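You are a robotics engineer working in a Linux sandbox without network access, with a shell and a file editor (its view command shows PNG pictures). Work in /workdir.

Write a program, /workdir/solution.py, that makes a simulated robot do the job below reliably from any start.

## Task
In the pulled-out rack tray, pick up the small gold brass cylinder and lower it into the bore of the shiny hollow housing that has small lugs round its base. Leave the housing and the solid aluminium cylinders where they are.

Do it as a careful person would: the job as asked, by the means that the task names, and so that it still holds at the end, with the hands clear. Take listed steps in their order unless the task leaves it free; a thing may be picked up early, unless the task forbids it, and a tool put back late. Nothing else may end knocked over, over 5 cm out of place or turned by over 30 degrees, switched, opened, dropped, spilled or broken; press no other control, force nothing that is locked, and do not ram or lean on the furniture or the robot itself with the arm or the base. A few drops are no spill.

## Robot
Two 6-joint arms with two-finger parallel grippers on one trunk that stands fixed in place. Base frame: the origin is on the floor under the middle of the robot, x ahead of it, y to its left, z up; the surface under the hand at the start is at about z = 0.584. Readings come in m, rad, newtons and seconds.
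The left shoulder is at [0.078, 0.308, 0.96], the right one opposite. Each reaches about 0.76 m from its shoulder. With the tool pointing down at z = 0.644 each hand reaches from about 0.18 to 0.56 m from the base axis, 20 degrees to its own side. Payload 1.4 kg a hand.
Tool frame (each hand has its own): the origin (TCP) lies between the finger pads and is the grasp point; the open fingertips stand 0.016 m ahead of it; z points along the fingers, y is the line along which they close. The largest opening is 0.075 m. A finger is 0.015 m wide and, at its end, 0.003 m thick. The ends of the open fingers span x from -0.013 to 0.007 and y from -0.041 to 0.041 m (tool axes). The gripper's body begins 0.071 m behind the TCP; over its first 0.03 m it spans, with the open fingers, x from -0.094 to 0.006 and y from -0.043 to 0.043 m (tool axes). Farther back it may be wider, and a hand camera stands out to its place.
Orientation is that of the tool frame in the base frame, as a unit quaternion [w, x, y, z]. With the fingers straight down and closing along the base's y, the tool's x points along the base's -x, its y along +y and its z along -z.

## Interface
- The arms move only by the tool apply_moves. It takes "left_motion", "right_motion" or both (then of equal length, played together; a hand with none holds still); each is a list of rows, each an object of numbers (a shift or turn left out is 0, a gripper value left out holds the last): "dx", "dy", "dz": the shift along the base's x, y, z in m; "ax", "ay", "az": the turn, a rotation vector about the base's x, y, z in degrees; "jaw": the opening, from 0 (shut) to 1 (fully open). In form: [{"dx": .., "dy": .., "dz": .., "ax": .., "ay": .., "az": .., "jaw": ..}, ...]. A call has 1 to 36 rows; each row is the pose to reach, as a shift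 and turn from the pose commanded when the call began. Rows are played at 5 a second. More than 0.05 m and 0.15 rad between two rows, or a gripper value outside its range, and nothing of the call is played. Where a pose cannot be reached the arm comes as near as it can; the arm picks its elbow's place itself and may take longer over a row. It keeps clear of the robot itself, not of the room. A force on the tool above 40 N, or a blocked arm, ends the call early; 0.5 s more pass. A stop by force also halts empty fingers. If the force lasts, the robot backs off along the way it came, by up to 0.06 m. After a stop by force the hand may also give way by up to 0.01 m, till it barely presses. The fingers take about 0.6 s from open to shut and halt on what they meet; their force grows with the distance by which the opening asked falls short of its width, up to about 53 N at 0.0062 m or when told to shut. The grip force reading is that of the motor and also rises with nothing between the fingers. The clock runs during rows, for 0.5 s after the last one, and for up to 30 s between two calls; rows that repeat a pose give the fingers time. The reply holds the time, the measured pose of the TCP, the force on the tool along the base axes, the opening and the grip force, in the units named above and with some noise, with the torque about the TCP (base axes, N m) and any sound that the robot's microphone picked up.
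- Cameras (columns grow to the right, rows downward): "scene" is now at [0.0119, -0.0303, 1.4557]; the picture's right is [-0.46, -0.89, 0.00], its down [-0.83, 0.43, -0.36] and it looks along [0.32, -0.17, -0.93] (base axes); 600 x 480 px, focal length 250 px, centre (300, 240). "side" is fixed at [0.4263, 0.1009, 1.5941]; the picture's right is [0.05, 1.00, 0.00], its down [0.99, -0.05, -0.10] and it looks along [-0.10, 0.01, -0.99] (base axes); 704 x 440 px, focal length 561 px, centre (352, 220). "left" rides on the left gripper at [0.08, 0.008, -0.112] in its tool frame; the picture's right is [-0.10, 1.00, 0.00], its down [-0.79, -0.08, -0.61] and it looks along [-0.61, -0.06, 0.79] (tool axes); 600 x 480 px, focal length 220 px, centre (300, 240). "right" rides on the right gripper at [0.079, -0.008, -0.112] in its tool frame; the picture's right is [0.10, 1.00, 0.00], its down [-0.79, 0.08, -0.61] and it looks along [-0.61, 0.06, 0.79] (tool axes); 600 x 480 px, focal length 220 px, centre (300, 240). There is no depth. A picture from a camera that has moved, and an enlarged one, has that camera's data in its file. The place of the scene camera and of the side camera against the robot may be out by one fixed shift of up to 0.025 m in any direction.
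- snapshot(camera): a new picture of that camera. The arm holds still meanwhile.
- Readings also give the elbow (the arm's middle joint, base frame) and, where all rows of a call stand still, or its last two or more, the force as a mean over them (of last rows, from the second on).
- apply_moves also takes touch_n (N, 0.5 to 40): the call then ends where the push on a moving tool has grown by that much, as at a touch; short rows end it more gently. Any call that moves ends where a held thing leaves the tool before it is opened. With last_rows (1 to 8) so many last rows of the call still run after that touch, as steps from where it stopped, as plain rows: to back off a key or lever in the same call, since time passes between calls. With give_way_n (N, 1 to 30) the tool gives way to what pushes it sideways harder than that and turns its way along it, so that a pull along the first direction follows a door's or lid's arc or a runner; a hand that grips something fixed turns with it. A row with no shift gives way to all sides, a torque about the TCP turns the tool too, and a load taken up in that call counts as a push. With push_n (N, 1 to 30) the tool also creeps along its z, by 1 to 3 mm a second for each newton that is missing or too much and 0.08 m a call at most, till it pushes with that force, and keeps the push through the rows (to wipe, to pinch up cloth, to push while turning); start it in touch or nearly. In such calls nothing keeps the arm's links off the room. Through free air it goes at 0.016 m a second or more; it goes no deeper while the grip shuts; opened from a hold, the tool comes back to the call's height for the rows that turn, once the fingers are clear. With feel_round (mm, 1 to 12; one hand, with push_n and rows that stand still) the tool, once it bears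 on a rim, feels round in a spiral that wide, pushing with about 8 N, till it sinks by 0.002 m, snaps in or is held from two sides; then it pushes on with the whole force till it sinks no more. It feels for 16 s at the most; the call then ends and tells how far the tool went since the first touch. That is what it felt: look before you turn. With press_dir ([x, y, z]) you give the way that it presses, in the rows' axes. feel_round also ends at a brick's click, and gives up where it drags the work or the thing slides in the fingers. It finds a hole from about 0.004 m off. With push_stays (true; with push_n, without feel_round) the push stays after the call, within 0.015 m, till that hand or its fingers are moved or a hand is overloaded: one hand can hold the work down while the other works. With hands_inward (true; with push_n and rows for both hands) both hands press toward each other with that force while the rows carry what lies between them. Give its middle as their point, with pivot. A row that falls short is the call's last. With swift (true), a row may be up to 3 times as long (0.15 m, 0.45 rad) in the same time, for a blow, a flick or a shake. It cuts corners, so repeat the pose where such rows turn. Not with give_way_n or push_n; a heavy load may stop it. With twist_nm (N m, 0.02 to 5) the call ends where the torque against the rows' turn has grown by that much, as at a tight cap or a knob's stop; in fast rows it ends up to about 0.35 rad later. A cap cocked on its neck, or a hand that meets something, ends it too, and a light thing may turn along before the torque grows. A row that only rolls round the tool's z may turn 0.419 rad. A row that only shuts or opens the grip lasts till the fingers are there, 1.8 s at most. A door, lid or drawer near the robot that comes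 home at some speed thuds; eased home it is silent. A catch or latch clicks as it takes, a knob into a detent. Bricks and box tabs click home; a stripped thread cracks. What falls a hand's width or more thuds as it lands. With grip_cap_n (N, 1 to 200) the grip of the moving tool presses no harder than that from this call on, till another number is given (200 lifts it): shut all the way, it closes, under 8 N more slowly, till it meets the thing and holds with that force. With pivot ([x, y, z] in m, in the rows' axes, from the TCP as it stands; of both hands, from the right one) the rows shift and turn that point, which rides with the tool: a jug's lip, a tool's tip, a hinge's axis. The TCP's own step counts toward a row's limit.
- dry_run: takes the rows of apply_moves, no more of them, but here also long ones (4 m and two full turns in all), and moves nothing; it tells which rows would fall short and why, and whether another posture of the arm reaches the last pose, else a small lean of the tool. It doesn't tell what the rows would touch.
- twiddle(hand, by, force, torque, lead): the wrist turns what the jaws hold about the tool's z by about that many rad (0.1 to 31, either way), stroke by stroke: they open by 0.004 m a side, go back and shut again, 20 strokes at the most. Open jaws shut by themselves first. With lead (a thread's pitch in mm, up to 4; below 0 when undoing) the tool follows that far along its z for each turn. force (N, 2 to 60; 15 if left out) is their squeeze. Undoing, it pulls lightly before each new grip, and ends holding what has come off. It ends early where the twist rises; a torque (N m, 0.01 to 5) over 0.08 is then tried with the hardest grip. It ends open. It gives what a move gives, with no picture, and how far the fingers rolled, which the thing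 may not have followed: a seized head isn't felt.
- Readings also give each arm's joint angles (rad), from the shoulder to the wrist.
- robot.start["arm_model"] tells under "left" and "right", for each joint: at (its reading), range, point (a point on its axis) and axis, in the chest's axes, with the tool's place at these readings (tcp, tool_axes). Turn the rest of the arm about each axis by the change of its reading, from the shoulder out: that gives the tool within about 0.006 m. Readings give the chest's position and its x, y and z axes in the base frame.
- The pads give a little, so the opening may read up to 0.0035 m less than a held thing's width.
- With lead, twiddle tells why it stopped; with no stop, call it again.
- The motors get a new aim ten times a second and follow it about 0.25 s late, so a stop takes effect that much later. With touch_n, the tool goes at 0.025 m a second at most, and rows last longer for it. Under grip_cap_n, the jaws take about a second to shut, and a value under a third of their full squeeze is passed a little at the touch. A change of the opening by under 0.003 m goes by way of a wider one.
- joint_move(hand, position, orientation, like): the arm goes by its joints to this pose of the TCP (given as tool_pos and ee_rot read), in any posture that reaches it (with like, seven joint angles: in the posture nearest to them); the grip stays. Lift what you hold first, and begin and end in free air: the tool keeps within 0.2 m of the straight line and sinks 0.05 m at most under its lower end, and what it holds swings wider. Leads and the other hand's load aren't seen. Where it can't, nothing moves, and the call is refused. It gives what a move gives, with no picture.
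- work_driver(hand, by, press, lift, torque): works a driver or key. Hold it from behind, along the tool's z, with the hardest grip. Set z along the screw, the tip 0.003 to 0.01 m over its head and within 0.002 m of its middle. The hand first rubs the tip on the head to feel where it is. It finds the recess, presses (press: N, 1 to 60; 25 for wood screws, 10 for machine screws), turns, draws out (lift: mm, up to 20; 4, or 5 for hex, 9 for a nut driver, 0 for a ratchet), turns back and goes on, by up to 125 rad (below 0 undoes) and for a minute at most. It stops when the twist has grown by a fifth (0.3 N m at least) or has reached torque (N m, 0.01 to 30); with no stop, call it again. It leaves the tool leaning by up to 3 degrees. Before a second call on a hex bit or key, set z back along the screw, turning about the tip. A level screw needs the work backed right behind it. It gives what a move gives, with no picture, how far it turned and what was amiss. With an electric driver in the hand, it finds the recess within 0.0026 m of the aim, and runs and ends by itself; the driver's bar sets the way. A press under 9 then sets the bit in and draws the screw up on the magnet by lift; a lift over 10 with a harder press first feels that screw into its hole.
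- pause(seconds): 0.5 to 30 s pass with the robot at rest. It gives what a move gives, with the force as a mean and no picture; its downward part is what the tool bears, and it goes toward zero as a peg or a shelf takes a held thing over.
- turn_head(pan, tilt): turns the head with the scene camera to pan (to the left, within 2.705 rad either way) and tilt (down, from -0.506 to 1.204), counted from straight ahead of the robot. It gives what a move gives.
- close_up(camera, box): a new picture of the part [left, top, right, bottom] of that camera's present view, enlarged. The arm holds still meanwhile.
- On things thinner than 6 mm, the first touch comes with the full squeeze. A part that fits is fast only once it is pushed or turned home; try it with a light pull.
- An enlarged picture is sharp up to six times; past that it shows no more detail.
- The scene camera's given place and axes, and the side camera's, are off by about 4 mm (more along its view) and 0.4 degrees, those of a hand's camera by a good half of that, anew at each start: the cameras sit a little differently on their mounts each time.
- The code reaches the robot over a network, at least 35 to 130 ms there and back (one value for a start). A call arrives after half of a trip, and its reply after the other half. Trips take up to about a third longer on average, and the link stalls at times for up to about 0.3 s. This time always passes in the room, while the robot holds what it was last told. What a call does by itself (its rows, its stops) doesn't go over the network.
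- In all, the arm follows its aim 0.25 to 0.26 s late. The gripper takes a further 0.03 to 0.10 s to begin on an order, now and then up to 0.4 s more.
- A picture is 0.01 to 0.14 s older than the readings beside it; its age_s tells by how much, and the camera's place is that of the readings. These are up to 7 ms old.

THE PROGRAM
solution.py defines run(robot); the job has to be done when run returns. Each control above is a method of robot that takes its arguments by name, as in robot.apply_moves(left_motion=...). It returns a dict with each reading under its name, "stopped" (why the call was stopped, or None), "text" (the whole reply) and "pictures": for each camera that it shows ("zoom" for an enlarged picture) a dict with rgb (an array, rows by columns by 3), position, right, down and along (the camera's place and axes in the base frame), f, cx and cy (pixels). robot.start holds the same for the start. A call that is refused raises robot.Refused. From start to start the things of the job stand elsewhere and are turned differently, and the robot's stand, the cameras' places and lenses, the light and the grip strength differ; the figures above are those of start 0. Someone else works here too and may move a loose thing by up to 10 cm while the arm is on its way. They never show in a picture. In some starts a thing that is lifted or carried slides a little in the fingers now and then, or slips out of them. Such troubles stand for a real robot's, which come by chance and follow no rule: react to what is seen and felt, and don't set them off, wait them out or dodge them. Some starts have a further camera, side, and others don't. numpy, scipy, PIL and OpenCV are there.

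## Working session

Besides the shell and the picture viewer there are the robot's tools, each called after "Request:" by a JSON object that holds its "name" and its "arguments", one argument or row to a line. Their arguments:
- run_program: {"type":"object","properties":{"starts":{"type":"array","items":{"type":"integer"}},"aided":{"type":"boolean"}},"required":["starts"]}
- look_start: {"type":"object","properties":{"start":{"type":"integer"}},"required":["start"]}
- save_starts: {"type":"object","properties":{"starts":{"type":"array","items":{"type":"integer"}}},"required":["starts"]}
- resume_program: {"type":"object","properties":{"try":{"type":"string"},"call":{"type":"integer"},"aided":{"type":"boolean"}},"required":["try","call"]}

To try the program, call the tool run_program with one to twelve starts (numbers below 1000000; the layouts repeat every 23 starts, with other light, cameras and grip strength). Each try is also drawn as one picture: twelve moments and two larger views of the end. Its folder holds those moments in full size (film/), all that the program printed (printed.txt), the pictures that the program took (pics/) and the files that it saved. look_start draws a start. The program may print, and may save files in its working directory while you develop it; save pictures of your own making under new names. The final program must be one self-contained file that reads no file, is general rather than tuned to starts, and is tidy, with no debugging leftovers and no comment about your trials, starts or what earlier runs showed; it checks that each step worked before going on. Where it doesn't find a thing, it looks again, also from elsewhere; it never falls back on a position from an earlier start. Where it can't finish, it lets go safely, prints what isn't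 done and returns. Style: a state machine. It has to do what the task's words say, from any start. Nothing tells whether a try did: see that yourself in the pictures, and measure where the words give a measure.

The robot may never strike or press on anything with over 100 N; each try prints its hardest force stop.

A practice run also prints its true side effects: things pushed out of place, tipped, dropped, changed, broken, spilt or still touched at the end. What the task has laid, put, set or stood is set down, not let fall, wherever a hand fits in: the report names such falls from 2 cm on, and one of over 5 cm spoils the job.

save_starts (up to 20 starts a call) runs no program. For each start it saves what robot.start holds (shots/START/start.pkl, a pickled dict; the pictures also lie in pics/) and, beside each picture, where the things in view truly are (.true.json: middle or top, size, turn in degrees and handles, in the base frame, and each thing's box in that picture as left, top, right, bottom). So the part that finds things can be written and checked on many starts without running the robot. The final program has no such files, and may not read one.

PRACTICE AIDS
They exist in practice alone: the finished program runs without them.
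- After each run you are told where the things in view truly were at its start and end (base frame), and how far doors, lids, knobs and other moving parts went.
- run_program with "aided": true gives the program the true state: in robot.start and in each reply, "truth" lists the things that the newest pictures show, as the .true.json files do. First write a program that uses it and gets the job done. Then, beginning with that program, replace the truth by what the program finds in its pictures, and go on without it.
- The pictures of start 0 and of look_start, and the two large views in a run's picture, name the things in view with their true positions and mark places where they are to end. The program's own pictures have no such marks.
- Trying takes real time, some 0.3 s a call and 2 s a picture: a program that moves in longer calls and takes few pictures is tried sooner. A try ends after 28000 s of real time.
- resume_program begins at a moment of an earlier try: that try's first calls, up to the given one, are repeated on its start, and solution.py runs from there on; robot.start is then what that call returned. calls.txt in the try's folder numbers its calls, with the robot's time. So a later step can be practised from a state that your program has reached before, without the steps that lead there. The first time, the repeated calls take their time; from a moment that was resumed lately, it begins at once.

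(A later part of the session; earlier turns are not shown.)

```bash
cd /workdir && tail -c +28900 solution.py | head -c 29500
```

```text
t."""
        out = self.reach_to(tip)
        reach = np.linalg.norm(out)
        raised = turn_about(np.cross(unit(out), UP), 8 * reach) @ rotation
        return tip + 0.045 * out + 0.125 * reach ** 2 * UP, raised

    def step_to(self, tip, rotation):
        """The shift and turn to command so that the readings come to this pose."""
        poses = [(self.tip, self.rotation), (tip, rotation)]
        if self.holds_billet():
            poses = [self.against_sag(*pose) for pose in poses]
        (tip0, rotation0), (tip1, rotation1) = poses
        turn = Rotation.from_matrix(rotation1 @ rotation0.T).as_rotvec(degrees=True)
        return np.concatenate([tip1 - tip0 - (rotation1 - rotation0) @ TIP, turn])

    def rows(self, steps, **jaw):
        rows = [dict(zip(("dx", "dy", "dz", "ax", "ay", "az"), map(float, step)), **jaw) for step in steps]
        return {f"{self.side}_motion": rows}

    def passes(self, poses):
        """Whether the arm can go straight from one of these poses to the next."""
        reply = self.robot.dry_run(**self.rows([self.step_to(*pose) for pose in poses]))
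        return "fall short" not in reply["text"]

    def detour(self, tip, rotation):
        """Poses on a way there on which the hand turns only well clear of the robot's chest."""
        first, last = (np.maximum(point, [CLEAR_OF_CHEST_X, -np.inf, -np.inf]) for point in (self.tip, tip))
        middle, lean = (first + last) / 2, (lean_of(self.rotation) + lean_of(rotation)) / 2
        return [(first, self.rotation), (middle, attitude(self.facing(middle), lean)), (last, rotation)]

    def reaches(self, poses):
        return self.passes(poses) or self.passes(self.detour(*poses[0]) + poses)

    def move(self, tip, rotation=None, pace=0.025, **options):
        """Goes straight there, by about pace a row, easing in and out."""
        step = self.step_to(tip, self.rotation if rotation is None else rotation)
        length, angle = np.linalg.norm(step[:3]), np.linalg.norm(step[3:])
        count = int(np.clip(math.ceil(max(length / pace, angle / 5)), 1, 35))
        shares = np.linspace(0, 1, count + 1)[1:]
        if "touch_n" not in options:
            shares = np.append(shares - 0.06 * np.sin(2 * math.pi * shares), 1.0)
        self.read(self.robot.apply_moves(**self.rows(np.outer(shares, step)), **options))

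    def settle(self, tip, rotation, within=0.003, **options):
        """Goes there, and corrects what the soft joints leave over."""
        self.move(tip, rotation, **options)
        if not (self.stopped or self.pressing) and within < np.linalg.norm(tip - self.tip) < 0.03:
            self.move(tip, rotation, **options)

    def travel(self, tip, rotation):
        """Goes there through free air, by the detour if the straight way is barred."""
        for pose in [] if self.passes([(tip, rotation)]) else self.detour(tip, rotation):
            self.move(*pose)
            if self.stopped:
                return
        self.settle(tip, rotation, within=0.008, pace=0.02 if self.holds_billet() else 0.025)

    def rise(self, z=CARRY_Z):
        if self.tip[2] < z - 0.005:
            self.move(at_z(self.tip, z), pace=0.015)

    def lower_by_feel(self, z):
        self.move(at_z(self.tip, z), pace=0.004, touch_n=TOUCH_FORCE)

    def set_opening(self, opening):
        self.squeezing = opening == 0
        self.read(self.robot.apply_moves(**self.rows(np.zeros((4, 6)), jaw=opening / FULL_OPENING)))


def hand_points(tip, rotation, opening):
    """Points on the fingers as they are open and as they shut, on the gripper's body and on the camera."""
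    fingers = [(x, side * y, TIP[2] - back)
               for back in (0, 0.015, 0.03, 0.045, 0.06) for x in (0.006, -0.002, -0.01 - back) for side in (-1, 1)
               for y in (BILLET_R, opening / 2 + 0.003 + 0.24 * back)]
    return tip + (np.array(fingers + HAND_CORNERS) - TIP) @ rotation.T


@dataclass(frozen=True)
class Grasp:
    """A way to take the billet: across its round side, or by its two ends."""
    heading: float
    lean: float
    by_ends: bool = False

    @property
    def opening(self):
        return FULL_OPENING if self.by_ends else SIDE_OPENING

    def resembles(self, other):
        return math.cos(math.radians(self.heading - other.heading)) > 0.8 and abs(self.lean - other.lean) < 13

    def pose(self, billet):
        """The hand's pose on this billet, with the fingers square to what they press."""
        rotation = attitude(self.heading, self.lean)
        closing = rotation[:, 1]
        square = unit((closing @ billet.axis) * billet.axis if self.by_ends else across(closing, billet.axis))
        if billet.upright:
            tip = billet.along(BILLET_H / 2 - GRIP_DEPTH)
        else:
            ahead = turn_about(UP, self.heading)[:, 0] @ billet.axis
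            toward_top = 0 if self.by_ends else math.copysign(0.008, ahead if billet.tilt > 70 else 1)
            tip = billet.along(toward_top) - 0.009 * across(UP, billet.axis)
        return tip, turn_onto(closing, square) @ rotation


def righting_grasps(billet):
    """The grasps with which the hand can stand a fallen billet up."""
    return [Grasp(bearing(billet.axis) + turn, lean) for lean in (LEAN_RANGE[0], -24) for turn in (0, 180)]


def shifting_grasps(billet):
    """The grasps that only serve to move a fallen billet to a better place."""
    turns = (0, 180, 90, -90) if billet.tilt > 75 else (0, 180)
    return [Grasp(bearing(billet.axis) + turn, lean, by_ends=abs(turn) == 90)
            for lean in (0, -14, 12, 24, -24, -33, 36) for turn in turns]


# ---------------------------------------------------------------- the job

class Job:
    """A state machine: each state checks its own result and returns the next state."""

    MOST_VISITS = 14

    def __init__(self, robot):
        self.robot = robot
        self.eyes = Eyes(robot)
        self.hand, self.idle_hand = Hand(robot, "right"), Hand(robot, "left")
        self.tray = self.floor = self.billet = self.housing = self.held = self.grasp = None
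        self.failed_grasps = []
        self.done, self.trouble = False, ""

    def run(self):
        state, visits = self.locate, Counter()
        while state:
            visits[state] += 1
            try:
                if visits[state] > self.MOST_VISITS:
                    state = self.fail(f"the step '{state.__name__}' failed again and again")
                state = state()
            except self.robot.Refused as refusal:
                state = None if self.trouble else self.fail(f"the robot refused a call ({refusal})")
        print("Done: the brass cylinder stands in the housing's bore." if self.done else
              f"Not done: the brass cylinder was not seen seated in the housing's bore, because {self.trouble}.")

    def fail(self, trouble):
        self.trouble = trouble
        return self.give_up

    def try_other_grasp(self, state):
        self.failed_grasps.append((self.grasp, self.billet.point))
        return state

    def change_hands(self):
        self.hand, self.idle_hand = self.idle_hand, self.hand
        return self.make_room

    # -- seeing

    def look(self):
        return self.eyes.look(self.hand.side)

    def levelled(self, point, up):
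        """A point seen by the hand's camera, rid of the tilt in the hand's readings."""
        return self.hand.tip + turn_onto(up, UP) @ (point - self.hand.tip)

    def go_to_lookout(self, lookout, height):
        *shift, lean = lookout
        spot = self.tray.nearest(self.easy_spot() + shift @ self.tray.axes, 0)
        self.hand.rise()
        self.hand.travel(at_z(spot, height), attitude(self.hand.facing(spot), lean))

    def views(self, height):
        """Ever new views of the tray, the hand's from about that height."""
        if self.hand.tip[2] > height - 0.05:
            yield self.look()
        for k, lookout in enumerate(LOOKOUTS):
            self.go_to_lookout(lookout, height)
            yield self.look()
            if k:
                yield self.eyes.look("scene")

    def held_billet(self):
        """Where the billet should be, if it sits in the fingers as last seen."""
        return Sighting(self.hand.position + self.hand.rotation @ self.held.point, self.hand.rotation @ self.held.axis)

    def note_held(self, billet):
        self.held = Sighting((billet.point - self.hand.position) @ self.hand.rotation, billet.axis @ self.hand.rotation)

    def see_held(self, view, housing=None):
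        billet = self.eyes.follow_billet(view, self.held_billet(), housing)
        if billet:
            self.note_held(billet)
        return self.held_billet()

    def see_housing_below(self, view, may_be_hidden=False):
        """The housing near its last place, or None. Under the billet it may be hidden, but not gone."""
        rim = self.hand.tip + turn_onto(UP, self.housing.axis) @ (self.housing.point - self.hand.tip)
        housing = self.eyes.follow_housing(view, Sighting(rim, self.housing.axis))
        if housing:
            self.housing = Sighting(self.levelled(housing.point, housing.axis), housing.axis)
        elif may_be_hidden and apart(self.held_billet().point, rim, self.housing.axis) < BILLET_R:
            return Sighting(rim, self.housing.axis)
        return housing

    # -- planning

    def easy_spot(self):
        """The place on the mat where the working hand is most at ease."""
        return self.tray.nearest(self.hand.own(EASY_REACH), 0.15)

    def pick_poses(self, grasp, billet, margin=REACH_MARGINS[0]):
        """Over the billet, at it with reach to spare either way, and lifted."""
        tip, rotation = grasp.pose(billet)
        spare = margin * unit(self.hand.reach_to(tip))
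        over = at_z(tip, max(tip[2] + 0.04, CARRY_Z - 0.01))
        return [(over, rotation), (tip - spare, rotation), (tip + spare, rotation),
                self.hand.against_sag(at_z(tip, max(tip[2], CARRY_Z)) + spare, rotation)]

    def room(self, points, with_floor):
        """How near these points come to the housing and, if asked, to all else on the mat."""
        height = points[:, 2] - MAT_Z
        housing_radius = np.interp(height, [0.014, 0.041], [HOUSING_R, RIM_OUTER + 0.003])
        beside = np.linalg.norm((points - self.housing.point)[:, :2], axis=1) - housing_radius
        if with_floor:
            beside = np.minimum(beside, self.floor.room(points))
        return float(np.min(np.maximum(beside, height - HOUSING_H)))

    def room_at(self, tip, rotation, opening, with_floor):
        """The room for the open hand in this pose, and for the wrist in front of the rack."""
        wrist = tip + rotation @ (WRIST - TIP)
        return min(self.room(hand_points(tip, rotation, opening), with_floor), self.tray.to_rack(wrist) - WRIST_TO_RACK)

    def room_for(self, grasp, billet):
        """The room for the hand at the billet, and for the camera's sight of a standing one."""
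        tip, rotation = grasp.pose(billet)
        room = self.room_at(tip, rotation, grasp.opening, with_floor=not billet.upright)
        if billet.upright and not in_bore(billet.point, self.housing):
            sight = np.linspace(billet.point, tip + rotation @ (CAMERA - TIP), 15)
            room = min(room, self.room(sight, with_floor=False))
        return room

    def heading_over_housing(self, lean, margin):
        """A heading with which the hand can work at the housing with that much reach to spare."""
        rim = self.housing.point
        out, inward = self.hand.reach_to(rim), -self.hand.outward
        for heading in (bearing(out), bearing(out) + 20 * inward, *(inward * turn for turn in (50, 60, 70, 80, -60))):
            rotation = attitude(heading, lean + 200 * margin)
            poses = [self.hand.against_sag(at_z(rim + margin * unit(out), CARRY_Z), attitude(heading, lean))]
            poses += [(at_z(rim - [margin, 0, 0], z), rotation) for z in (CARRY_Z + margin, SEATED_Z - 0.01)]
            if self.hand.reaches(poses[self.hand.holds_billet():]):
                return heading
        return None

    def standing_grasps(self):
        """First those whose lean also serves at the housing; the others need a stop on the way."""
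        out, offered = self.hand.facing(self.billet.point), set()
        for margin, lean in chain(product(REACH_MARGINS, GOOD_LEANS), product(REACH_MARGINS, AWKWARD_LEANS),
                                  product([None], GOOD_LEANS + AWKWARD_LEANS)):
            if lean not in offered and (margin is None or self.heading_over_housing(lean, margin) is not None):
                offered.add(lean)
                yield from (Grasp(out + turn, lean) for turn in (0, 20, -20, 45, -45, 70, -70, 100, -100))

    def choose_grasp(self):
        """The first untried grasp with room and reach to spare, else the roomiest in reach, else None."""
        billet = self.billet
        tried = [grasp for grasp, place in self.failed_grasps if apart(place, billet.point) < 0.04]
        tight = []
        for grasp in self.standing_grasps() if billet.upright else righting_grasps(billet) + shifting_grasps(billet):
            room = self.room_for(grasp, billet)
            if room < -0.025 or any(map(grasp.resembles, tried)):
                continue
            if room > AMPLE_ROOM and self.hand.reaches(self.pick_poses(grasp, billet)):
                return grasp
            tight.append((min(room, AMPLE_ROOM) // 0.003, grasp))
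        tight.sort(key=lambda entry: -entry[0])
        return next((grasp for _, grasp in tight if self.hand.reaches(self.pick_poses(grasp, billet, 0.002))), None)

    def is_handy(self, billet):
        """Whether a billet put down like this stands, or could be stood up from there."""
        return billet.upright or any(
            self.room_for(grasp, billet) > 2 * AMPLE_ROOM and self.hand.reaches(self.pick_poses(grasp, billet)[:3])
            for grasp in righting_grasps(billet))

    def resting_lean(self):
        """The lean that has the held billet on its end if the hand can go so far, else on its side."""
        axis = self.held.axis * -math.copysign(1, self.held.axis[2])
        on_end = math.degrees(math.atan2(-axis[0], -axis[2]))
        lean = float(np.clip(on_end, *LEAN_RANGE))
        if angle_between(attitude(0, lean) @ axis, UP) < SELF_RIGHTING_TILT:
            return lean
        return 0 if abs(axis[1]) > 0.7 else on_end - math.copysign(90, on_end)

    def resting_poses(self):
        """Poses of the hand and of the billet put down: the roomy ones first, then the easy ones."""
        lean, held = self.resting_lean(), billet_points(self.held) - TIP
        ticks = np.linspace(-0.12, 0.12, 9)
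        ranked = []
        for dx, dy, turn in product(ticks[2:], ticks, (0, 30, -30, 60, -60)):
            spot = self.easy_spot() + [dx, dy, 0]
            rotation = attitude(self.hand.facing(spot) + turn, lean)
            points = held @ rotation.T
            tip = spot - at_z(points.mean(axis=0), points[:, 2].min())
            room = min(self.room_at(tip, rotation, self.grasp.opening, with_floor=True),
                       self.room(spot[None], with_floor=True) - 0.05, 0.025)
            axis = rotation @ self.held.axis
            billet = Sighting(tip + points.mean(axis=0), axis * math.copysign(1, axis[2]))
            ranked.append((math.hypot(dx, dy) + 0.001 * abs(turn) - 10 * room, (tip, rotation, billet)))
        return [entry for _, entry in sorted(ranked, key=lambda entry: entry[0])]

    def line_up(self, billet, housing, height):
        """The hand's pose that has the billet on the bore's axis, its foot that high over the rim."""
        turn = turn_onto(billet.axis, housing.axis) if angle_between(billet.axis, housing.axis) > 1.5 else np.eye(3)
        tip = housing.along(height) + turn @ (self.hand.tip - billet.along(-BILLET_H / 2))
        return self.levelled(tip, housing.axis), turn @ self.hand.rotation

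    # -- states

    def locate(self):
        """Finds the tray before any arm moves, turning the head for more views if need be."""
        views = [View(camera, self.robot.start["pictures"][camera]) for camera in ("left", "right", "scene")]
        self.tray = find_tray(views)
        for pan in (0, -35, 35):
            if self.tray is None:
                self.robot.turn_head(pan=math.radians(pan), tilt=math.radians(HEAD_TILT))
                views.append(self.eyes.look("scene"))
                self.tray = find_tray(views)
        if self.tray is None:
            return self.fail("the tray was not found")
        return self.make_room if self.hand.outward * self.tray.near_half[1] > 0 else self.change_hands()

    def make_room(self):
        """Takes the idle hand aside as far as the rack allows, and turns the head toward the work."""
        idle = self.idle_hand
        places = [idle.own(PARKING - [0, less, 0]) for less in np.arange(0, 0.3, 0.02)]
        parking = next((place for place in places if self.tray.to_rack(place) > TRAVEL_TO_RACK), places[-1])
        if idle.outward * (parking[1] - idle.tip[1]) > 0.05:
            idle.settle(parking, attitude(0, 0), within=0.02, pace=0.03)
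        if idle.outward * (parking[1] - idle.tip[1]) > 0.1:
            return self.fail(f"the {idle.side} arm could not be moved aside")
        self.robot.turn_head(pan=math.radians(bearing(self.tray.near_half)), tilt=math.radians(HEAD_TILT))
        return self.survey

    def survey(self):
        """Finds both things afresh, and hands the job over if they lie on the other arm's side."""
        self.hand.rise()
        self.hand.set_opening(FULL_OPENING)
        self.floor = Floor(self.tray)
        billet = housing = None
        for view in self.views(HIGH_LOOK_Z):
            if view.camera == self.hand.side:
                self.floor.add(view)
            in_view = self.eyes.find_housing(view, self.tray)
            housing, billet = housing or in_view, billet or self.eyes.find_billet(view, self.tray, in_view)
            if billet and housing:
                if self.idle_hand.outward * (billet.point[1] + housing.point[1]) / 2 > 0.05:
                    return self.change_hands()
                billet.axis = turn_onto(housing.axis, UP) @ billet.axis
                billet.point[2] += (RIM_Z - housing.point[2] if in_bore(billet.point, housing) else
                                    MAT_Z - billet_points(billet)[:, 2].min())
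                self.billet, self.housing = billet, Sighting(at_z(housing.point, RIM_Z), UP)
                return self.inspect if self.heading_over_housing(GOOD_LEANS[0], 0.03) is None else self.plan
        return self.fail("the housing was not found" if billet else "it was not found")

    def inspect(self):
        """Looks closely at a housing that seems to stand at the edge of the arm's reach."""
        from_afar = self.housing.point
        beside = from_afar + 0.07 * unit(across(self.easy_spot() - from_afar))
        self.hand.travel(at_z(beside, CARRY_Z + 0.02), attitude(self.hand.facing(beside), 0))
        self.see_housing_below(self.look())
        error = across(self.housing.point - from_afar)
        if np.linalg.norm(error) < 0.045:
            self.billet.point += error
            self.floor.cells += error
        return self.plan

    def plan(self):
        """Chooses a grasp that is in reach and has room, and brings the hand over the billet."""
        self.hand.rise()
        self.grasp = self.choose_grasp()
        if self.grasp is None:
            return self.fail("the hand cannot get at it where it is")
        self.hand.set_opening(self.grasp.opening)
        self.hand.travel(*self.pick_poses(self.grasp, self.billet)[0])
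        return self.approach

    def approach(self):
        """Brings the open fingers down round the billet, looking before each step."""
        planned = self.billet
        for attempt in range(8):
            view = self.look()
            housing = self.see_housing_below(view) if apart(self.billet.point, self.housing.point) < 0.12 else None
            billet = self.eyes.find_billet(view, self.tray, housing)
            if billet is None or billet.upright != planned.upright:
                return self.try_other_grasp(self.survey)
            up = housing.axis if housing else billet.axis if billet.upright else UP
            self.billet = Sighting(self.levelled(billet.point, up), turn_onto(up, UP) @ billet.axis)
            if apart(self.billet.point, planned.point) > 0.03 or abs(self.billet.axis @ planned.axis) < 0.9:
                return self.plan
            tip, rotation = self.grasp.pose(billet)
            if in_bore(billet.point, housing):
                over_rim = (hand_points(tip, rotation, self.grasp.opening) - housing.point) @ up
                tip = tip - min(over_rim.min(), 0) * up
            over = billet_points(billet)[:, 2].max() - tip[2] + 0.014
            tip = self.levelled(tip, up)
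            ahead, aside, height = (self.hand.tip - tip) @ turn_about(UP, self.grasp.heading)
            askew = angle_between(rotation[:, 1], self.hand.rotation[:, 1])
            slack = 0.0006 * attempt
            if abs(ahead) < 0.002 + slack and abs(aside) < 0.006 and -0.004 < height < 0.0005 + slack and askew < 6:
                self.note_held(billet)
                return self.grip
            if self.hand.stopped or self.hand.pressing:
                break
            if height > over + 0.012 or abs(ahead) > 0.01 or abs(aside) > 0.007 or askew > 8:
                self.hand.rise(tip[2] + over)
                self.hand.settle(tip + over * UP, rotation, pace=0.012)
            else:
                self.hand.settle(tip, rotation, within=0.002, pace=0.005, touch_n=BLOCKED_FORCE + 4)
        return self.try_other_grasp(self.plan)

    def grip(self):
        """Shuts the fingers; their opening tells whether they have the billet."""
        self.hand.set_opening(0)
        if self.hand.holds_billet():
            self.failed_grasps.clear()
            return self.lift
        self.hand.set_opening(self.grasp.opening)
        return self.try_other_grasp(self.survey)

    def lift(self):
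        """Raises the billet clear of the other things and looks how it sits in the fingers."""
        top, rotation = at_z(self.hand.tip, max(CARRY_Z, self.hand.tip[2] + 0.02)), self.hand.rotation
        self.hand.move(*self.hand.against_sag(self.hand.tip + 0.01 * UP, rotation), pace=0.008)
        if self.hand.holds_billet():
            self.hand.settle(top, rotation, within=0.006, pace=0.015)
        if not self.hand.holds_billet():
            return self.survey
        self.see_held(self.look())
        return self.carry if self.billet.upright else self.put_down

    def carry(self):
        """Takes the billet over the housing, or puts it down for a new grasp if this one won't do."""
        self.hand.rise()
        billet = self.held_billet()
        depth = (billet.along(BILLET_H / 2) - self.hand.tip) @ billet.axis
        if depth < 0.006 or abs(self.resting_lean() - self.grasp.lean) > ASKEW_TILT:
            return self.put_down
        for margin in (*REACH_MARGINS, -0.008):
            heading = self.heading_over_housing(self.grasp.lean, margin)
            if heading is not None:
                height = CARRY_Z + max(GRIP_DEPTH - depth, 0)
                self.hand.travel(at_z(self.housing.point, height), attitude(heading, self.grasp.lean))
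                return self.align if self.hand.holds_billet() else self.survey
        return self.put_down

    def put_down(self):
        """Sets the billet on bare mat and lets go of it."""
        self.hand.rise()
        for tip, rotation, billet in self.resting_poses():
            over, under = (at_z(tip, CARRY_Z), rotation), (tip - 0.02 * UP, rotation)
            if self.is_handy(billet) and self.hand.reaches([over, under]):
                self.hand.travel(*over)
                break
        else:
            tip, rotation = at_z(self.hand.tip, SEATED_Z), self.hand.rotation
        if self.hand.holds_billet():
            self.hand.settle(tip + 0.02 * UP, rotation, within=0.006, pace=0.012)
        before = np.inf
        while self.hand.holds_billet() and self.hand.tip[2] < before - 0.002:
            before = self.hand.tip[2]
            self.hand.lower_by_feel(min(before, tip[2]) - 0.015)
        self.hand.set_opening(self.grasp.opening)
        return self.withdraw if self.trouble else self.survey

    def align(self):
        """Brings the billet's foot just over the middle of the bore, its axis along the bore's."""
        aimed, housing = self.housing.point, None
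        for attempt in range(7):
            view = self.look()
            housing = self.see_housing_below(view, may_be_hidden=housing is not None)
            if housing is None:
                if attempt:
                    return self.seek_housing
                self.hand.move(self.hand.tip + 0.06 * unit(across(self.easy_spot() - self.hand.tip)), pace=0.015)
                continue
            billet = self.see_held(view)
            if apart(self.housing.point, aimed) > 0.035:
                return self.carry
            foot, slack = billet.along(-BILLET_H / 2), 1 + 0.25 * attempt
            sideways, height = apart(foot, housing.point, housing.axis), (foot - housing.point) @ housing.axis
            if sideways < 0.002 * slack and height < 0.018 and angle_between(billet.axis, housing.axis) < 2.5 * slack:
                return self.insert
            self.hand.settle(*self.line_up(billet, housing, 0.012), within=0.0015, pace=0.008)
            if not self.hand.holds_billet():
                return self.survey
        return self.carry

    def seek_housing(self):
        """Looks round for a housing that is no longer where it was."""
        for view in chain([self.eyes.look("scene")], self.views(LOW_LOOK_Z)):
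            if not self.hand.holds_billet():
                return self.survey
            housing = self.eyes.find_housing(view, self.tray)
            if housing:
                self.housing = Sighting(at_z(housing.point, RIM_Z), UP)
                return self.carry
        return self.fail("the housing was not found again")

    def insert(self):
        """Lowers the billet by feel, and believes a touch only if the picture shows it seated."""
        self.hand.lower_by_feel(self.hand.tip[2] - 0.026)
        for attempt in range(7):
            if not self.hand.holds_billet():
                return self.survey
            touched, view = self.hand.stopped, self.look()
            housing = self.see_housing_below(view, may_be_hidden=True)
            if housing is None:
                break
            billet = self.see_held(view, housing)
            foot = billet.along(-BILLET_H / 2)
            sideways, depth = apart(foot, housing.point, housing.axis), (housing.point - foot) @ housing.axis
            if touched and depth > SEAT_DEPTH - 0.005:
                return self.release
            if sideways > 0.009:
                break
            if sideways > 0.002 + 0.001 * attempt:
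                self.hand.move(*self.line_up(billet, housing, (0.005 if touched else -0.002) - depth), pace=0.004)
            else:
                self.hand.lower_by_feel(self.hand.tip[2] - (SEAT_DEPTH - depth) - 0.02)
        self.hand.rise()
        return self.align if self.hand.holds_billet() else self.survey

    def release(self):
        """Lets go and draws the fingers out; were they to spread against the bore, they would lift the housing."""
        seated = self.hand.tip
        self.hand.set_opening(RELEASE_OPENING)
        if self.hand.opening < RELEASE_OPENING - 0.0012:
            self.hand.set_opening(self.hand.opening)
        self.hand.move(self.hand.tip + 0.03 * UP, pace=0.006)
        self.hand.set_opening(FULL_OPENING)
        if self.hand.opening < SIDE_OPENING:
            self.hand.move(seated, pace=0.004)
            self.hand.lower_by_feel(seated[2] - 0.03)
            return self.release
        self.hand.rise()
        return self.verify

    def verify(self):
        """Looks from above whether the billet stands on its seat."""
        for view in chain([self.look()], self.views(LOW_LOOK_Z)):
            housing = self.see_housing_below(view) if view.camera == self.hand.side else None
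            billet = housing and self.eyes.follow_billet(view, seated_in(housing), housing)
            self.done = bool(billet) and abs((billet.point - seated_in(housing).point) @ housing.axis) < 0.005
            if self.done or (billet and billet.support > 0.75):
                break
        return self.withdraw if self.done else self.survey

    def give_up(self):
        """Leaves the job unfinished, with nothing in the hand."""
        return self.put_down if self.hand.holds_billet() else self.withdraw

    def withdraw(self):
        """Takes the hand up and away from the work."""
        if self.tray:
            self.go_to_lookout(LOOKOUTS[0], HIGH_LOOK_Z)
        return None


def run(robot):
    Job(robot).run()
```

```bash
cd /workdir && for d in runs/053_* runs/054_*; do cmp -s $d/solution.py solution.py && s=same || s=DIFF; echo -n "$(basename $d) $s $(tail -1 $d/calls.txt | awk '{print $2}') "; awk '{c=$4; m["apply_moves"]="M"; m["snapshot"]="s"; m["close_up"]="z"; m["dry_run"]="d"; m["turn_head"]="h"; m["pause"]="p"; m["joint_move"]="J"; printf "%s", (c in m)?m[c]:"?"}' $d/calls.txt; echo; echo "   $(cat $d/printed.txt)"; done
```

```text
053_start1000 same 85.9 MhMszzdddMdMszMszMszMMMMdMszzdddMdMMszMszMddMdMszzzMMszzMMszzMMMszddMszzMMszzMszzMszzMMMMszzdM
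   Done: the brass cylinder stands in the housing's bore.
053_start1001 same 66.0 MhMszzdddddMdMszMszMszMMMszddMszzMMszzMMszzMMszzMszzMszzMszzMszzMMMMszzdM
   Done: the brass cylinder stands in the housing's bore.
053_start1002 same 81.2 MhMszzdddddddMdMszddddMdMszMddddMdMszMMszMszMMMszddddMszzMszzMMszzMddMszzMMszzMMszzMszzMszzMszzMMMMszzdM
   Done: the brass cylinder stands in the housing's bore.
053_start1003 same 74.7 MhMszzdddddddddddddMdMszMszMszMMMMMdMszzdddddddMdMMszMMszMszMMMszddddMszzMMszzMszzMszzMszzMMMMszzdM
   Done: the brass cylinder stands in the housing's bore.
053_start1004 same 64.0 MhMszzdddddddddddddMdMszMszMddddMdMMszMszMMszMMMszddddMszzMMszzMszzMszzMMMMszzdM
   Done: the brass cylinder stands in the housing's bore.
053_start1005 same 79.9 MhMszzdMszzdddddddddddddddddddddddddddddddddddddddddMdMMszMszMdddddddddddddddddddddMdMszMMszMszMMMMszddMszzMMszzMMszzMszzMszzMszzMMMMszzdM
   Done: the brass cylinder stands in the housing's bore.
053_start1006 same 59.9 MhMszzdddMdMszMszMszMMMMszddMszzMMszzMszzMszzMszzMMMMszzdM
   Done: the brass cylinder stands in the housing's bore.
053_start1007 same 89.6 MhMszzdddddddMdMszMszMddddMdMszMMszMszMMszMMMMMdMszzdddddMdMMszMszMszMMMszddMszzMMszzMMszzMszzMszzMMMMszzdM
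   Done: the brass cylinder stands in the housing's bore.
053_start1008 same 80.3 MhMszzdddMdMszMszMMMdMszzdddddddddddddddddddddddddddddddddddddddddMdMMszMMszMMszMMMszddMszzMMszzMMszzMszzMszzMszzMMMMszzdM
   Done: the brass cylinder stands in the housing's bore.
053_start1009 same 67.1 MhMszzdddddddddddMdMszMddddMdMMszMszMMszMMMszddddMszzMMszzMMszzMszzMszzMszzMMMMszzdM
   Done: the brass cylinder stands in the housing's bore.
053_start1010 same 74.3 MhMszdMszzddddddddddddddddddddddddddddddddddddddddddddddddddddddddddddddddMdMszMMszMddddddddddddddddddddddddddddddddddddddddddMdMszMMszMszMMMszddMszzMMszzMszzMszzMMMMszzdM
   Done: the brass cylinder stands in the housing's bore.
053_start1011 same 66.4 MhMszzdddddMdMszMszMdddddddddddddddddddddMdMMszMszMMszMMMMszddMszzMMszzMszzMszzMMMMszzdM
   Done: the brass cylinder stands in the housing's bore.
054_start1012 same 63.3 hMszzddddddddddddddddddddddMdMszMszMddMdMszMMszMszMMMszddMszzMMszzMszzMszzMMMMszzdM
   Done: the brass cylinder stands in the housing's bore.
054_start1013 same 66.7 MhMszzdddddddddddddddMszddddddddddddddddddddddddddddddddddddddddddddddddddddddddddddddddddddddddddddddddddddddddMdMszMszMszMMMszdddddMszzMMszzMMszzMszzMszzMMMMszzdM
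   Done: the brass cylinder stands in the housing's bore.
054_start1014 same 54.4 MhMszzdddMdMszMszMszMMMszddMszzMMszzMMszzMszzMszzMszzMMMMszzdM
   Done: the brass cylinder stands in the housing's bore.
054_start1015 same 59.2 hMdMszzdddddddddddddddddddddddMdMszMMszMMszMMMszddMszzMMszzMszzMszzMszzMszzMMMMszzdM
   Done: the brass cylinder stands in the housing's bore.
054_start1016 same 54.2 MhMszzddddMdMszMszMMszMMMszddMszzMMszzMszzMszzMMMMszzdM
   Done: the brass cylinder stands in the housing's bore.
054_start1017 same 67.7 MhMszzdddddddddddMdMszMszMddddMdMMszMMszMMszMMMszddddMszzMMszzMMszzMszzMszzMMMMszzdM
   Done: the brass cylinder stands in the housing's bore.
054_start1018 same 106.0 MhMszzdMszzddddddddddddddddddddddMdMszMMszMszMMMMMdMszzddddddddddddddddddddddMdMMszzMszzMszzMMMMszddMszzMMszzMMszzMszzMszzMszzMMMMszzdM
   Done: the brass cylinder stands in the housing's bore.
054_start1019 same 59.3 MhMszzddddddddddddddddddddddMdMszMszMMszMMMszddMszzMMszzMszzMszzMMMMszzdM
   Done: the brass cylinder stands in the housing's bore.
054_start1020 same 57.0 MhMdMszzdddMdMszMszMszMMMszddMszzMMszzMszzMszzMMMMszzdM
   Done: the brass cylinder stands in the housing's bore.
054_start1021 same 66.7 MhMszzdddMdMszzMszMszMMMszddMszzMMszzMMszzMMszzMMszzMszzMszzMszzMszzMMMMszzdM
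   Done: the brass cylinder stands in the housing's bore.
054_start1022 same 61.8 MhMszzdddddddMdMszMszMddddMdMszMMszMszMMMszddMszzMMszzMszzMszzMszzMMMMszzdM
   Done: the brass cylinder stands in the housing's bore.
054_start1026 same 61.2 MhMszzdddddddddddddddMdMszMddddMdMszzMMszzMMszzMMMszddddMszzMMszzMszzMszzMMMMszzdM
   Done: the brass cylinder stands in the housing's bore.
```

```bash
cd /workdir && for s in 053_start1000 053_start1003 053_start1007 053_start1008 054_start1018; do echo == $s; ls runs/$s/pics | grep png | tr '\n' ' '; echo; done; sed -n 8,36p runs/053_start1008/calls.txt; ls runs/053_start1008/film; cat runs/053_start1008/pics/$(ls runs/053_start1008/pics | grep json | sed -n 8p)
```

```text
== 053_start1000
000_left.png 000_right.png 000_scene.png 000_side.png 005_right.png 006_zoom.png 007_zoom.png 015_right.png 016_zoom.png 019_right.png 020_zoom.png 022_right.png 023_zoom.png 032_right.png 033_zoom.png 034_zoom.png 043_right.png 044_zoom.png 046_right.png 047_zoom.png 055_right.png 056_zoom.png 057_zoom.png 058_zoom.png 062_right.png 063_zoom.png 064_zoom.png 067_right.png 068_zoom.png 070_zoom.png 075_right.png 076_zoom.png 080_right.png 081_zoom.png 082_zoom.png 086_right.png 087_zoom.png 088_zoom.png 090_right.png 091_zoom.png 092_zoom.png 095_right.png 096_zoom.png 097_zoom.png 104_right.png 105_zoom.png 106_zoom.png 
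== 053_start1003
000_left.png 000_right.png 000_scene.png 000_side.png 005_left.png 006_zoom.png 007_zoom.png 025_left.png 026_zoom.png 028_left.png 029_zoom.png 031_left.png 032_zoom.png 042_left.png 043_zoom.png 044_zoom.png 058_left.png 059_zoom.png 062_left.png 063_zoom.png 065_left.png 067_zoom.png 072_left.png 073_zoom.png 079_left.png 080_zoom.png 081_zoom.png 085_left.png 086_zoom.png 087_zoom.png 089_left.png 090_zoom.png 091_zoom.png 094_left.png 095_zoom.png 096_zoom.png 099_left.png 100_zoom.png 101_zoom.png 107_left.png 108_zoom.png 109_zoom.png 
== 053_start1007
000_left.png 000_right.png 000_scene.png 000_side.png 005_right.png 006_zoom.png 007_zoom.png 019_right.png 020_zoom.png 023_right.png 024_zoom.png 034_right.png 035_zoom.png 038_right.png 039_zoom.png 042_right.png 043_zoom.png 046_right.png 047_zoom.png 057_right.png 058_zoom.png 059_zoom.png 070_right.png 071_zoom.png 073_right.png 074_zoom.png 077_right.png 078_zoom.png 083_right.png 084_zoom.png 088_right.png 089_zoom.png 090_zoom.png 094_right.png 095_zoom.png 096_zoom.png 099_right.png 100_zoom.png 101_zoom.png 104_right.png 105_zoom.png 106_zoom.png 109_right.png 110_zoom.png 111_zoom.png 117_right.png 118_zoom.png 119_zoom.png 
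== 053_start1008
000_left.png 000_right.png 000_scene.png 000_side.png 005_right.png 006_zoom.png 007_zoom.png 015_right.png 016_zoom.png 019_right.png 020_zoom.png 027_right.png 028_zoom.png 030_zoom.png 077_right.png 078_zoom.png 082_right.png 083_zoom.png 086_right.png 087_zoom.png 092_right.png 093_zoom.png 098_right.png 099_zoom.png 100_zoom.png 103_right.png 104_zoom.png 105_zoom.png 109_right.png 110_zoom.png 111_zoom.png 113_right.png 114_zoom.png 115_zoom.png 118_right.png 119_zoom.png 120_zoom.png 123_right.png 124_zoom.png 125_zoom.png 131_right.png 132_zoom.png 133_zoom.png 
== 054_start1018
000_left.png 000_right.png 000_scene.png 000_side.png 005_right.png 006_zoom.png 007_zoom.png 011_right.png 012_zoom.png 013_zoom.png 041_right.png 042_zoom.png 045_right.png 046_zoom.png 049_right.png 050_zoom.png 060_right.png 061_zoom.png 062_zoom.png 091_right.png 092_zoom.png 094_zoom.png 096_right.png 097_zoom.png 098_zoom.png 101_right.png 102_zoom.png 103_zoom.png 109_right.png 110_zoom.png 115_right.png 116_zoom.png 117_zoom.png 120_right.png 121_zoom.png 122_zoom.png 126_right.png 127_zoom.png 128_zoom.png 131_right.png 132_zoom.png 133_zoom.png 135_right.png 136_zoom.png 137_zoom.png 140_right.png 141_zoom.png 142_zoom.png 148_right.png 149_zoom.png 150_zoom.png 
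8 9.7 s dry_run
9 9.8 s dry_run
10 11.4 s apply_moves
11 11.4 s dry_run
12 15.0 s apply_moves
13 15.0 s snapshot
14 15.2 s close_up
15 17.0 s apply_moves
16 17.1 s snapshot
17 17.2 s close_up
18 20.6 s apply_moves
19 22.1 s apply_moves
20 23.1 s apply_moves
21 23.2 s dry_run
22 25.9 s apply_moves
23 26.0 s snapshot
24 27.2 s close_up
25 28.6 s close_up
26 28.9 s dry_run
27 28.9 s dry_run
28 29.0 s dry_run
29 29.1 s dry_run
30 29.1 s dry_run
31 29.2 s dry_run
32 29.2 s dry_run
33 29.3 s dry_run
34 29.4 s dry_run
35 29.4 s dry_run
36 29.5 s dry_run
00_0s.png
01_6s.png
02_17s.png
03_22s.png
04_27s.png
05_39s.png
06_45s.png
07_59s.png
08_64s.png
09_69s.png
10_80s.png
11_80s.png
{"position": [0.405, -0.1785, 0.8078], "right": [-0.4464, 0.8947, -0.0168], "down": [0.5673, 0.2976, 0.7679], "along": [0.692, 0.3333, -0.6404], "f": 220.3, "cx": 300.0, "cy": 240.0, "age_s": 0.095}
```

View /workdir/runs/053_start1008/film.png

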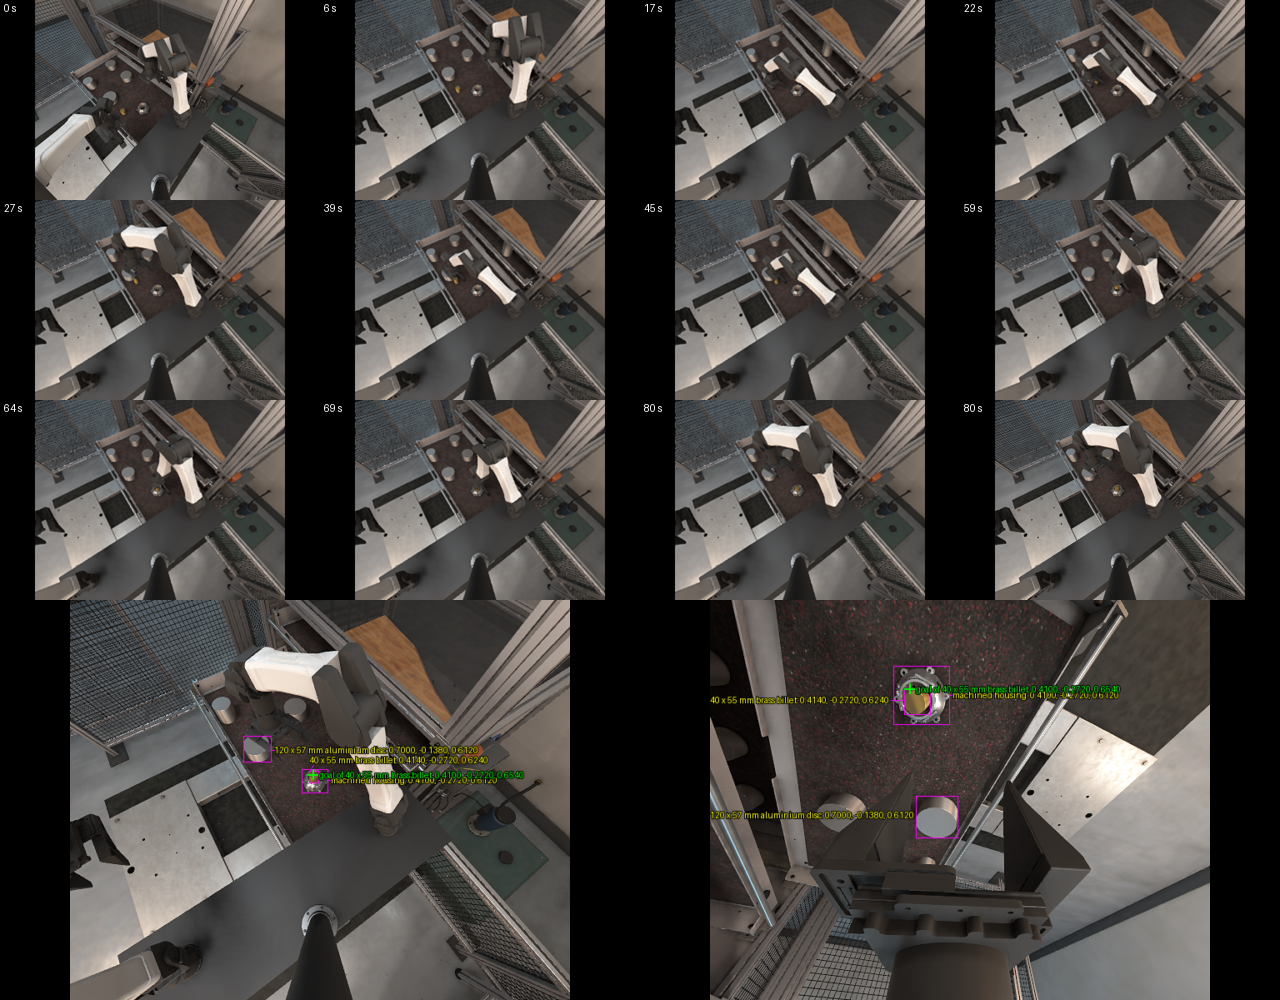

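```bash
cd /workdir && python3 - <<'E'
from PIL import Image, ImageDraw
rows={'053_start1000':['019_right','022_right','023_zoom','032_right','034_zoom'],
'053_start1003':['028_left','031_left','032_zoom','042_left','044_zoom'],
'053_start1007':['042_right','046_right','047_zoom','057_right','059_zoom'],
'053_start1008':['015_right','019_right','020_zoom','027_right','030_zoom'],
'054_start1018':['045_right','049_right','050_zoom','060_right','062_zoom']}
W,H=360,288
m=Image.new('RGB',(5*W,5*H))
for i,(r,ps) in enumerate(rows.items()):
    for j,p in enumerate(ps):
        im=Image.open(f'runs/{r}/pics/{p}.png').convert('RGB').resize((W,H))
        ImageDraw.Draw(im).text((4,4),r[-4:]+' '+p,fill=(0,255,0))
        m.paste(im,(j*W,i*H))
m.save('v/slips.png')
E
for s in 053_start1000 053_start1003 053_start1007 053_start1008 054_start1018; do echo == $s; awk '$4!="dry_run"{printf "%s:%s:%s ", $1,$2,substr($4,1,2)}' runs/$s/calls.txt | cut -c1-620; echo; done
```

```text
== 053_start1000
1:4.2:ap 2:5.3:tu 3:6.8:ap 4:6.8:sn 5:8.1:cl 6:9.1:cl 10:11.2:ap 12:14.9:ap 13:15.0:sn 14:15.1:cl 15:17.1:ap 16:17.2:sn 17:17.3:cl 18:19.4:ap 19:19.4:sn 20:19.5:cl 21:21.4:ap 22:23.4:ap 23:25.3:ap 24:27.1:ap 26:29.7:ap 27:29.8:sn 28:31.0:cl 29:32.4:cl 33:34.6:ap 35:37.4:ap 36:38.4:ap 37:38.5:sn 38:38.6:cl 39:40.4:ap 40:40.5:sn 41:40.6:cl 42:42.4:ap 45:43.9:ap 47:45.4:ap 48:45.4:sn 49:45.8:cl 50:46.5:cl 51:47.3:cl 52:49.1:ap 53:50.1:ap 54:50.2:sn 55:50.5:cl 56:51.1:cl 57:53.1:ap 58:53.9:ap 59:54.0:sn 60:54.4:cl 61:55.0:cl 62:56.8:ap 63:58.8:ap 64:60.6:ap 65:60.6:sn 66:60.7:cl 69:63.1:ap 70:63.1:sn 71:63.5:cl 72:64

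== 053_start1003
1:2.8:ap 2:4.0:tu 3:5.4:ap 4:5.5:sn 5:6.6:cl 6:7.8:cl 20:10.3:ap 22:12.8:ap 23:12.8:sn 24:12.9:cl 25:15.0:ap 26:15.0:sn 27:15.2:cl 28:17.2:ap 29:17.2:sn 30:17.3:cl 31:19.2:ap 32:20.7:ap 33:22.5:ap 34:23.2:ap 35:25.0:ap 37:27.4:ap 38:27.4:sn 39:28.6:cl 40:29.9:cl 48:32.3:ap 50:34.9:ap 51:35.9:ap 52:36.0:sn 53:36.1:cl 54:37.8:ap 55:38.7:ap 56:38.8:sn 57:38.9:cl 58:40.9:ap 59:40.9:sn 60:41.0:cl 61:42.9:ap 62:44.4:ap 63:46.2:ap 64:46.2:sn 65:46.3:cl 70:49.8:ap 71:49.8:sn 72:50.1:cl 73:50.9:cl 74:52.1:ap 75:53.1:ap 76:53.1:sn 77:53.5:cl 78:54.2:cl 79:56.3:ap 80:56.4:sn 81:56.7:cl 82:57.3:cl 83:58.5:ap 84:58.5:sn 85:58

== 053_start1007
1:4.3:ap 2:5.9:tu 3:7.2:ap 4:7.3:sn 5:8.5:cl 6:9.8:cl 14:12.1:ap 16:15.3:ap 17:15.4:sn 18:15.5:cl 19:17.6:ap 20:17.6:sn 21:17.7:cl 22:19.5:ap 27:21.2:ap 29:22.8:ap 30:22.9:sn 31:23.0:cl 32:24.8:ap 33:25.7:ap 34:25.8:sn 35:25.9:cl 36:28.0:ap 37:28.0:sn 38:28.1:cl 39:29.2:ap 40:29.9:ap 41:30.0:sn 42:30.1:cl 43:31.9:ap 44:34.8:ap 45:36.4:ap 46:38.2:ap 47:39.2:ap 49:41.8:ap 50:41.9:sn 51:42.8:cl 52:44.0:cl 58:46.2:ap 60:48.8:ap 61:49.8:ap 62:49.9:sn 63:50.0:cl 64:51.8:ap 65:51.9:sn 66:52.0:cl 67:54.1:ap 68:54.2:sn 69:54.4:cl 70:56.4:ap 71:58.4:ap 72:60.2:ap 73:60.2:sn 74:60.4:cl 77:63.2:ap 78:63.3:sn 79:63.6:cl 80:64

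== 053_start1008
1:4.2:ap 2:5.5:tu 3:6.9:ap 4:7.0:sn 5:8.1:cl 6:9.3:cl 10:11.4:ap 12:15.0:ap 13:15.0:sn 14:15.2:cl 15:17.0:ap 16:17.1:sn 17:17.2:cl 18:20.6:ap 19:22.1:ap 20:23.1:ap 22:25.9:ap 23:26.0:sn 24:27.2:cl 25:28.6:cl 67:32.9:ap 69:36.1:ap 70:37.1:ap 71:37.1:sn 72:37.2:cl 73:39.1:ap 74:40.1:ap 75:40.1:sn 76:40.3:cl 77:42.3:ap 78:43.1:ap 79:43.1:sn 80:43.2:cl 81:45.0:ap 82:47.4:ap 83:49.1:ap 84:49.2:sn 85:49.3:cl 88:52.6:ap 89:52.7:sn 90:53.0:cl 91:53.8:cl 92:55.4:ap 93:56.3:ap 94:56.4:sn 95:56.7:cl 96:57.5:cl 97:58.7:ap 98:59.6:ap 99:59.7:sn 100:60.0:cl 101:60.7:cl 102:62.9:ap 103:63.0:sn 104:63.3:cl 105:63.8:cl 106:65.3:a

== 054_start1018
1:3.5:ap 2:5.1:tu 3:6.5:ap 4:6.7:sn 5:7.7:cl 6:8.7:cl 8:13.2:ap 9:13.4:sn 10:14.4:cl 11:15.5:cl 34:20.5:ap 36:23.9:ap 37:24.1:sn 38:24.3:cl 39:26.1:ap 40:27.2:ap 41:27.4:sn 42:27.6:cl 43:29.7:ap 44:29.9:sn 45:30.1:cl 46:32.0:ap 47:35.4:ap 48:36.8:ap 49:39.5:ap 50:40.5:ap 52:44.0:ap 53:44.1:sn 54:45.2:cl 55:46.3:cl 78:51.3:ap 80:54.9:ap 81:56.1:ap 82:56.2:sn 83:56.6:cl 84:57.1:cl 85:59.0:ap 86:59.2:sn 87:59.7:cl 88:60.2:cl 89:62.4:ap 90:62.6:sn 91:63.1:cl 92:63.7:cl 93:65.5:ap 94:68.0:ap 95:70.2:ap 96:71.3:ap 97:71.4:sn 98:71.6:cl 101:74.1:ap 102:74.2:sn 103:74.7:cl 104:75.6:cl 105:77.0:ap 106:78.2:ap 107:78.4:sn 
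```

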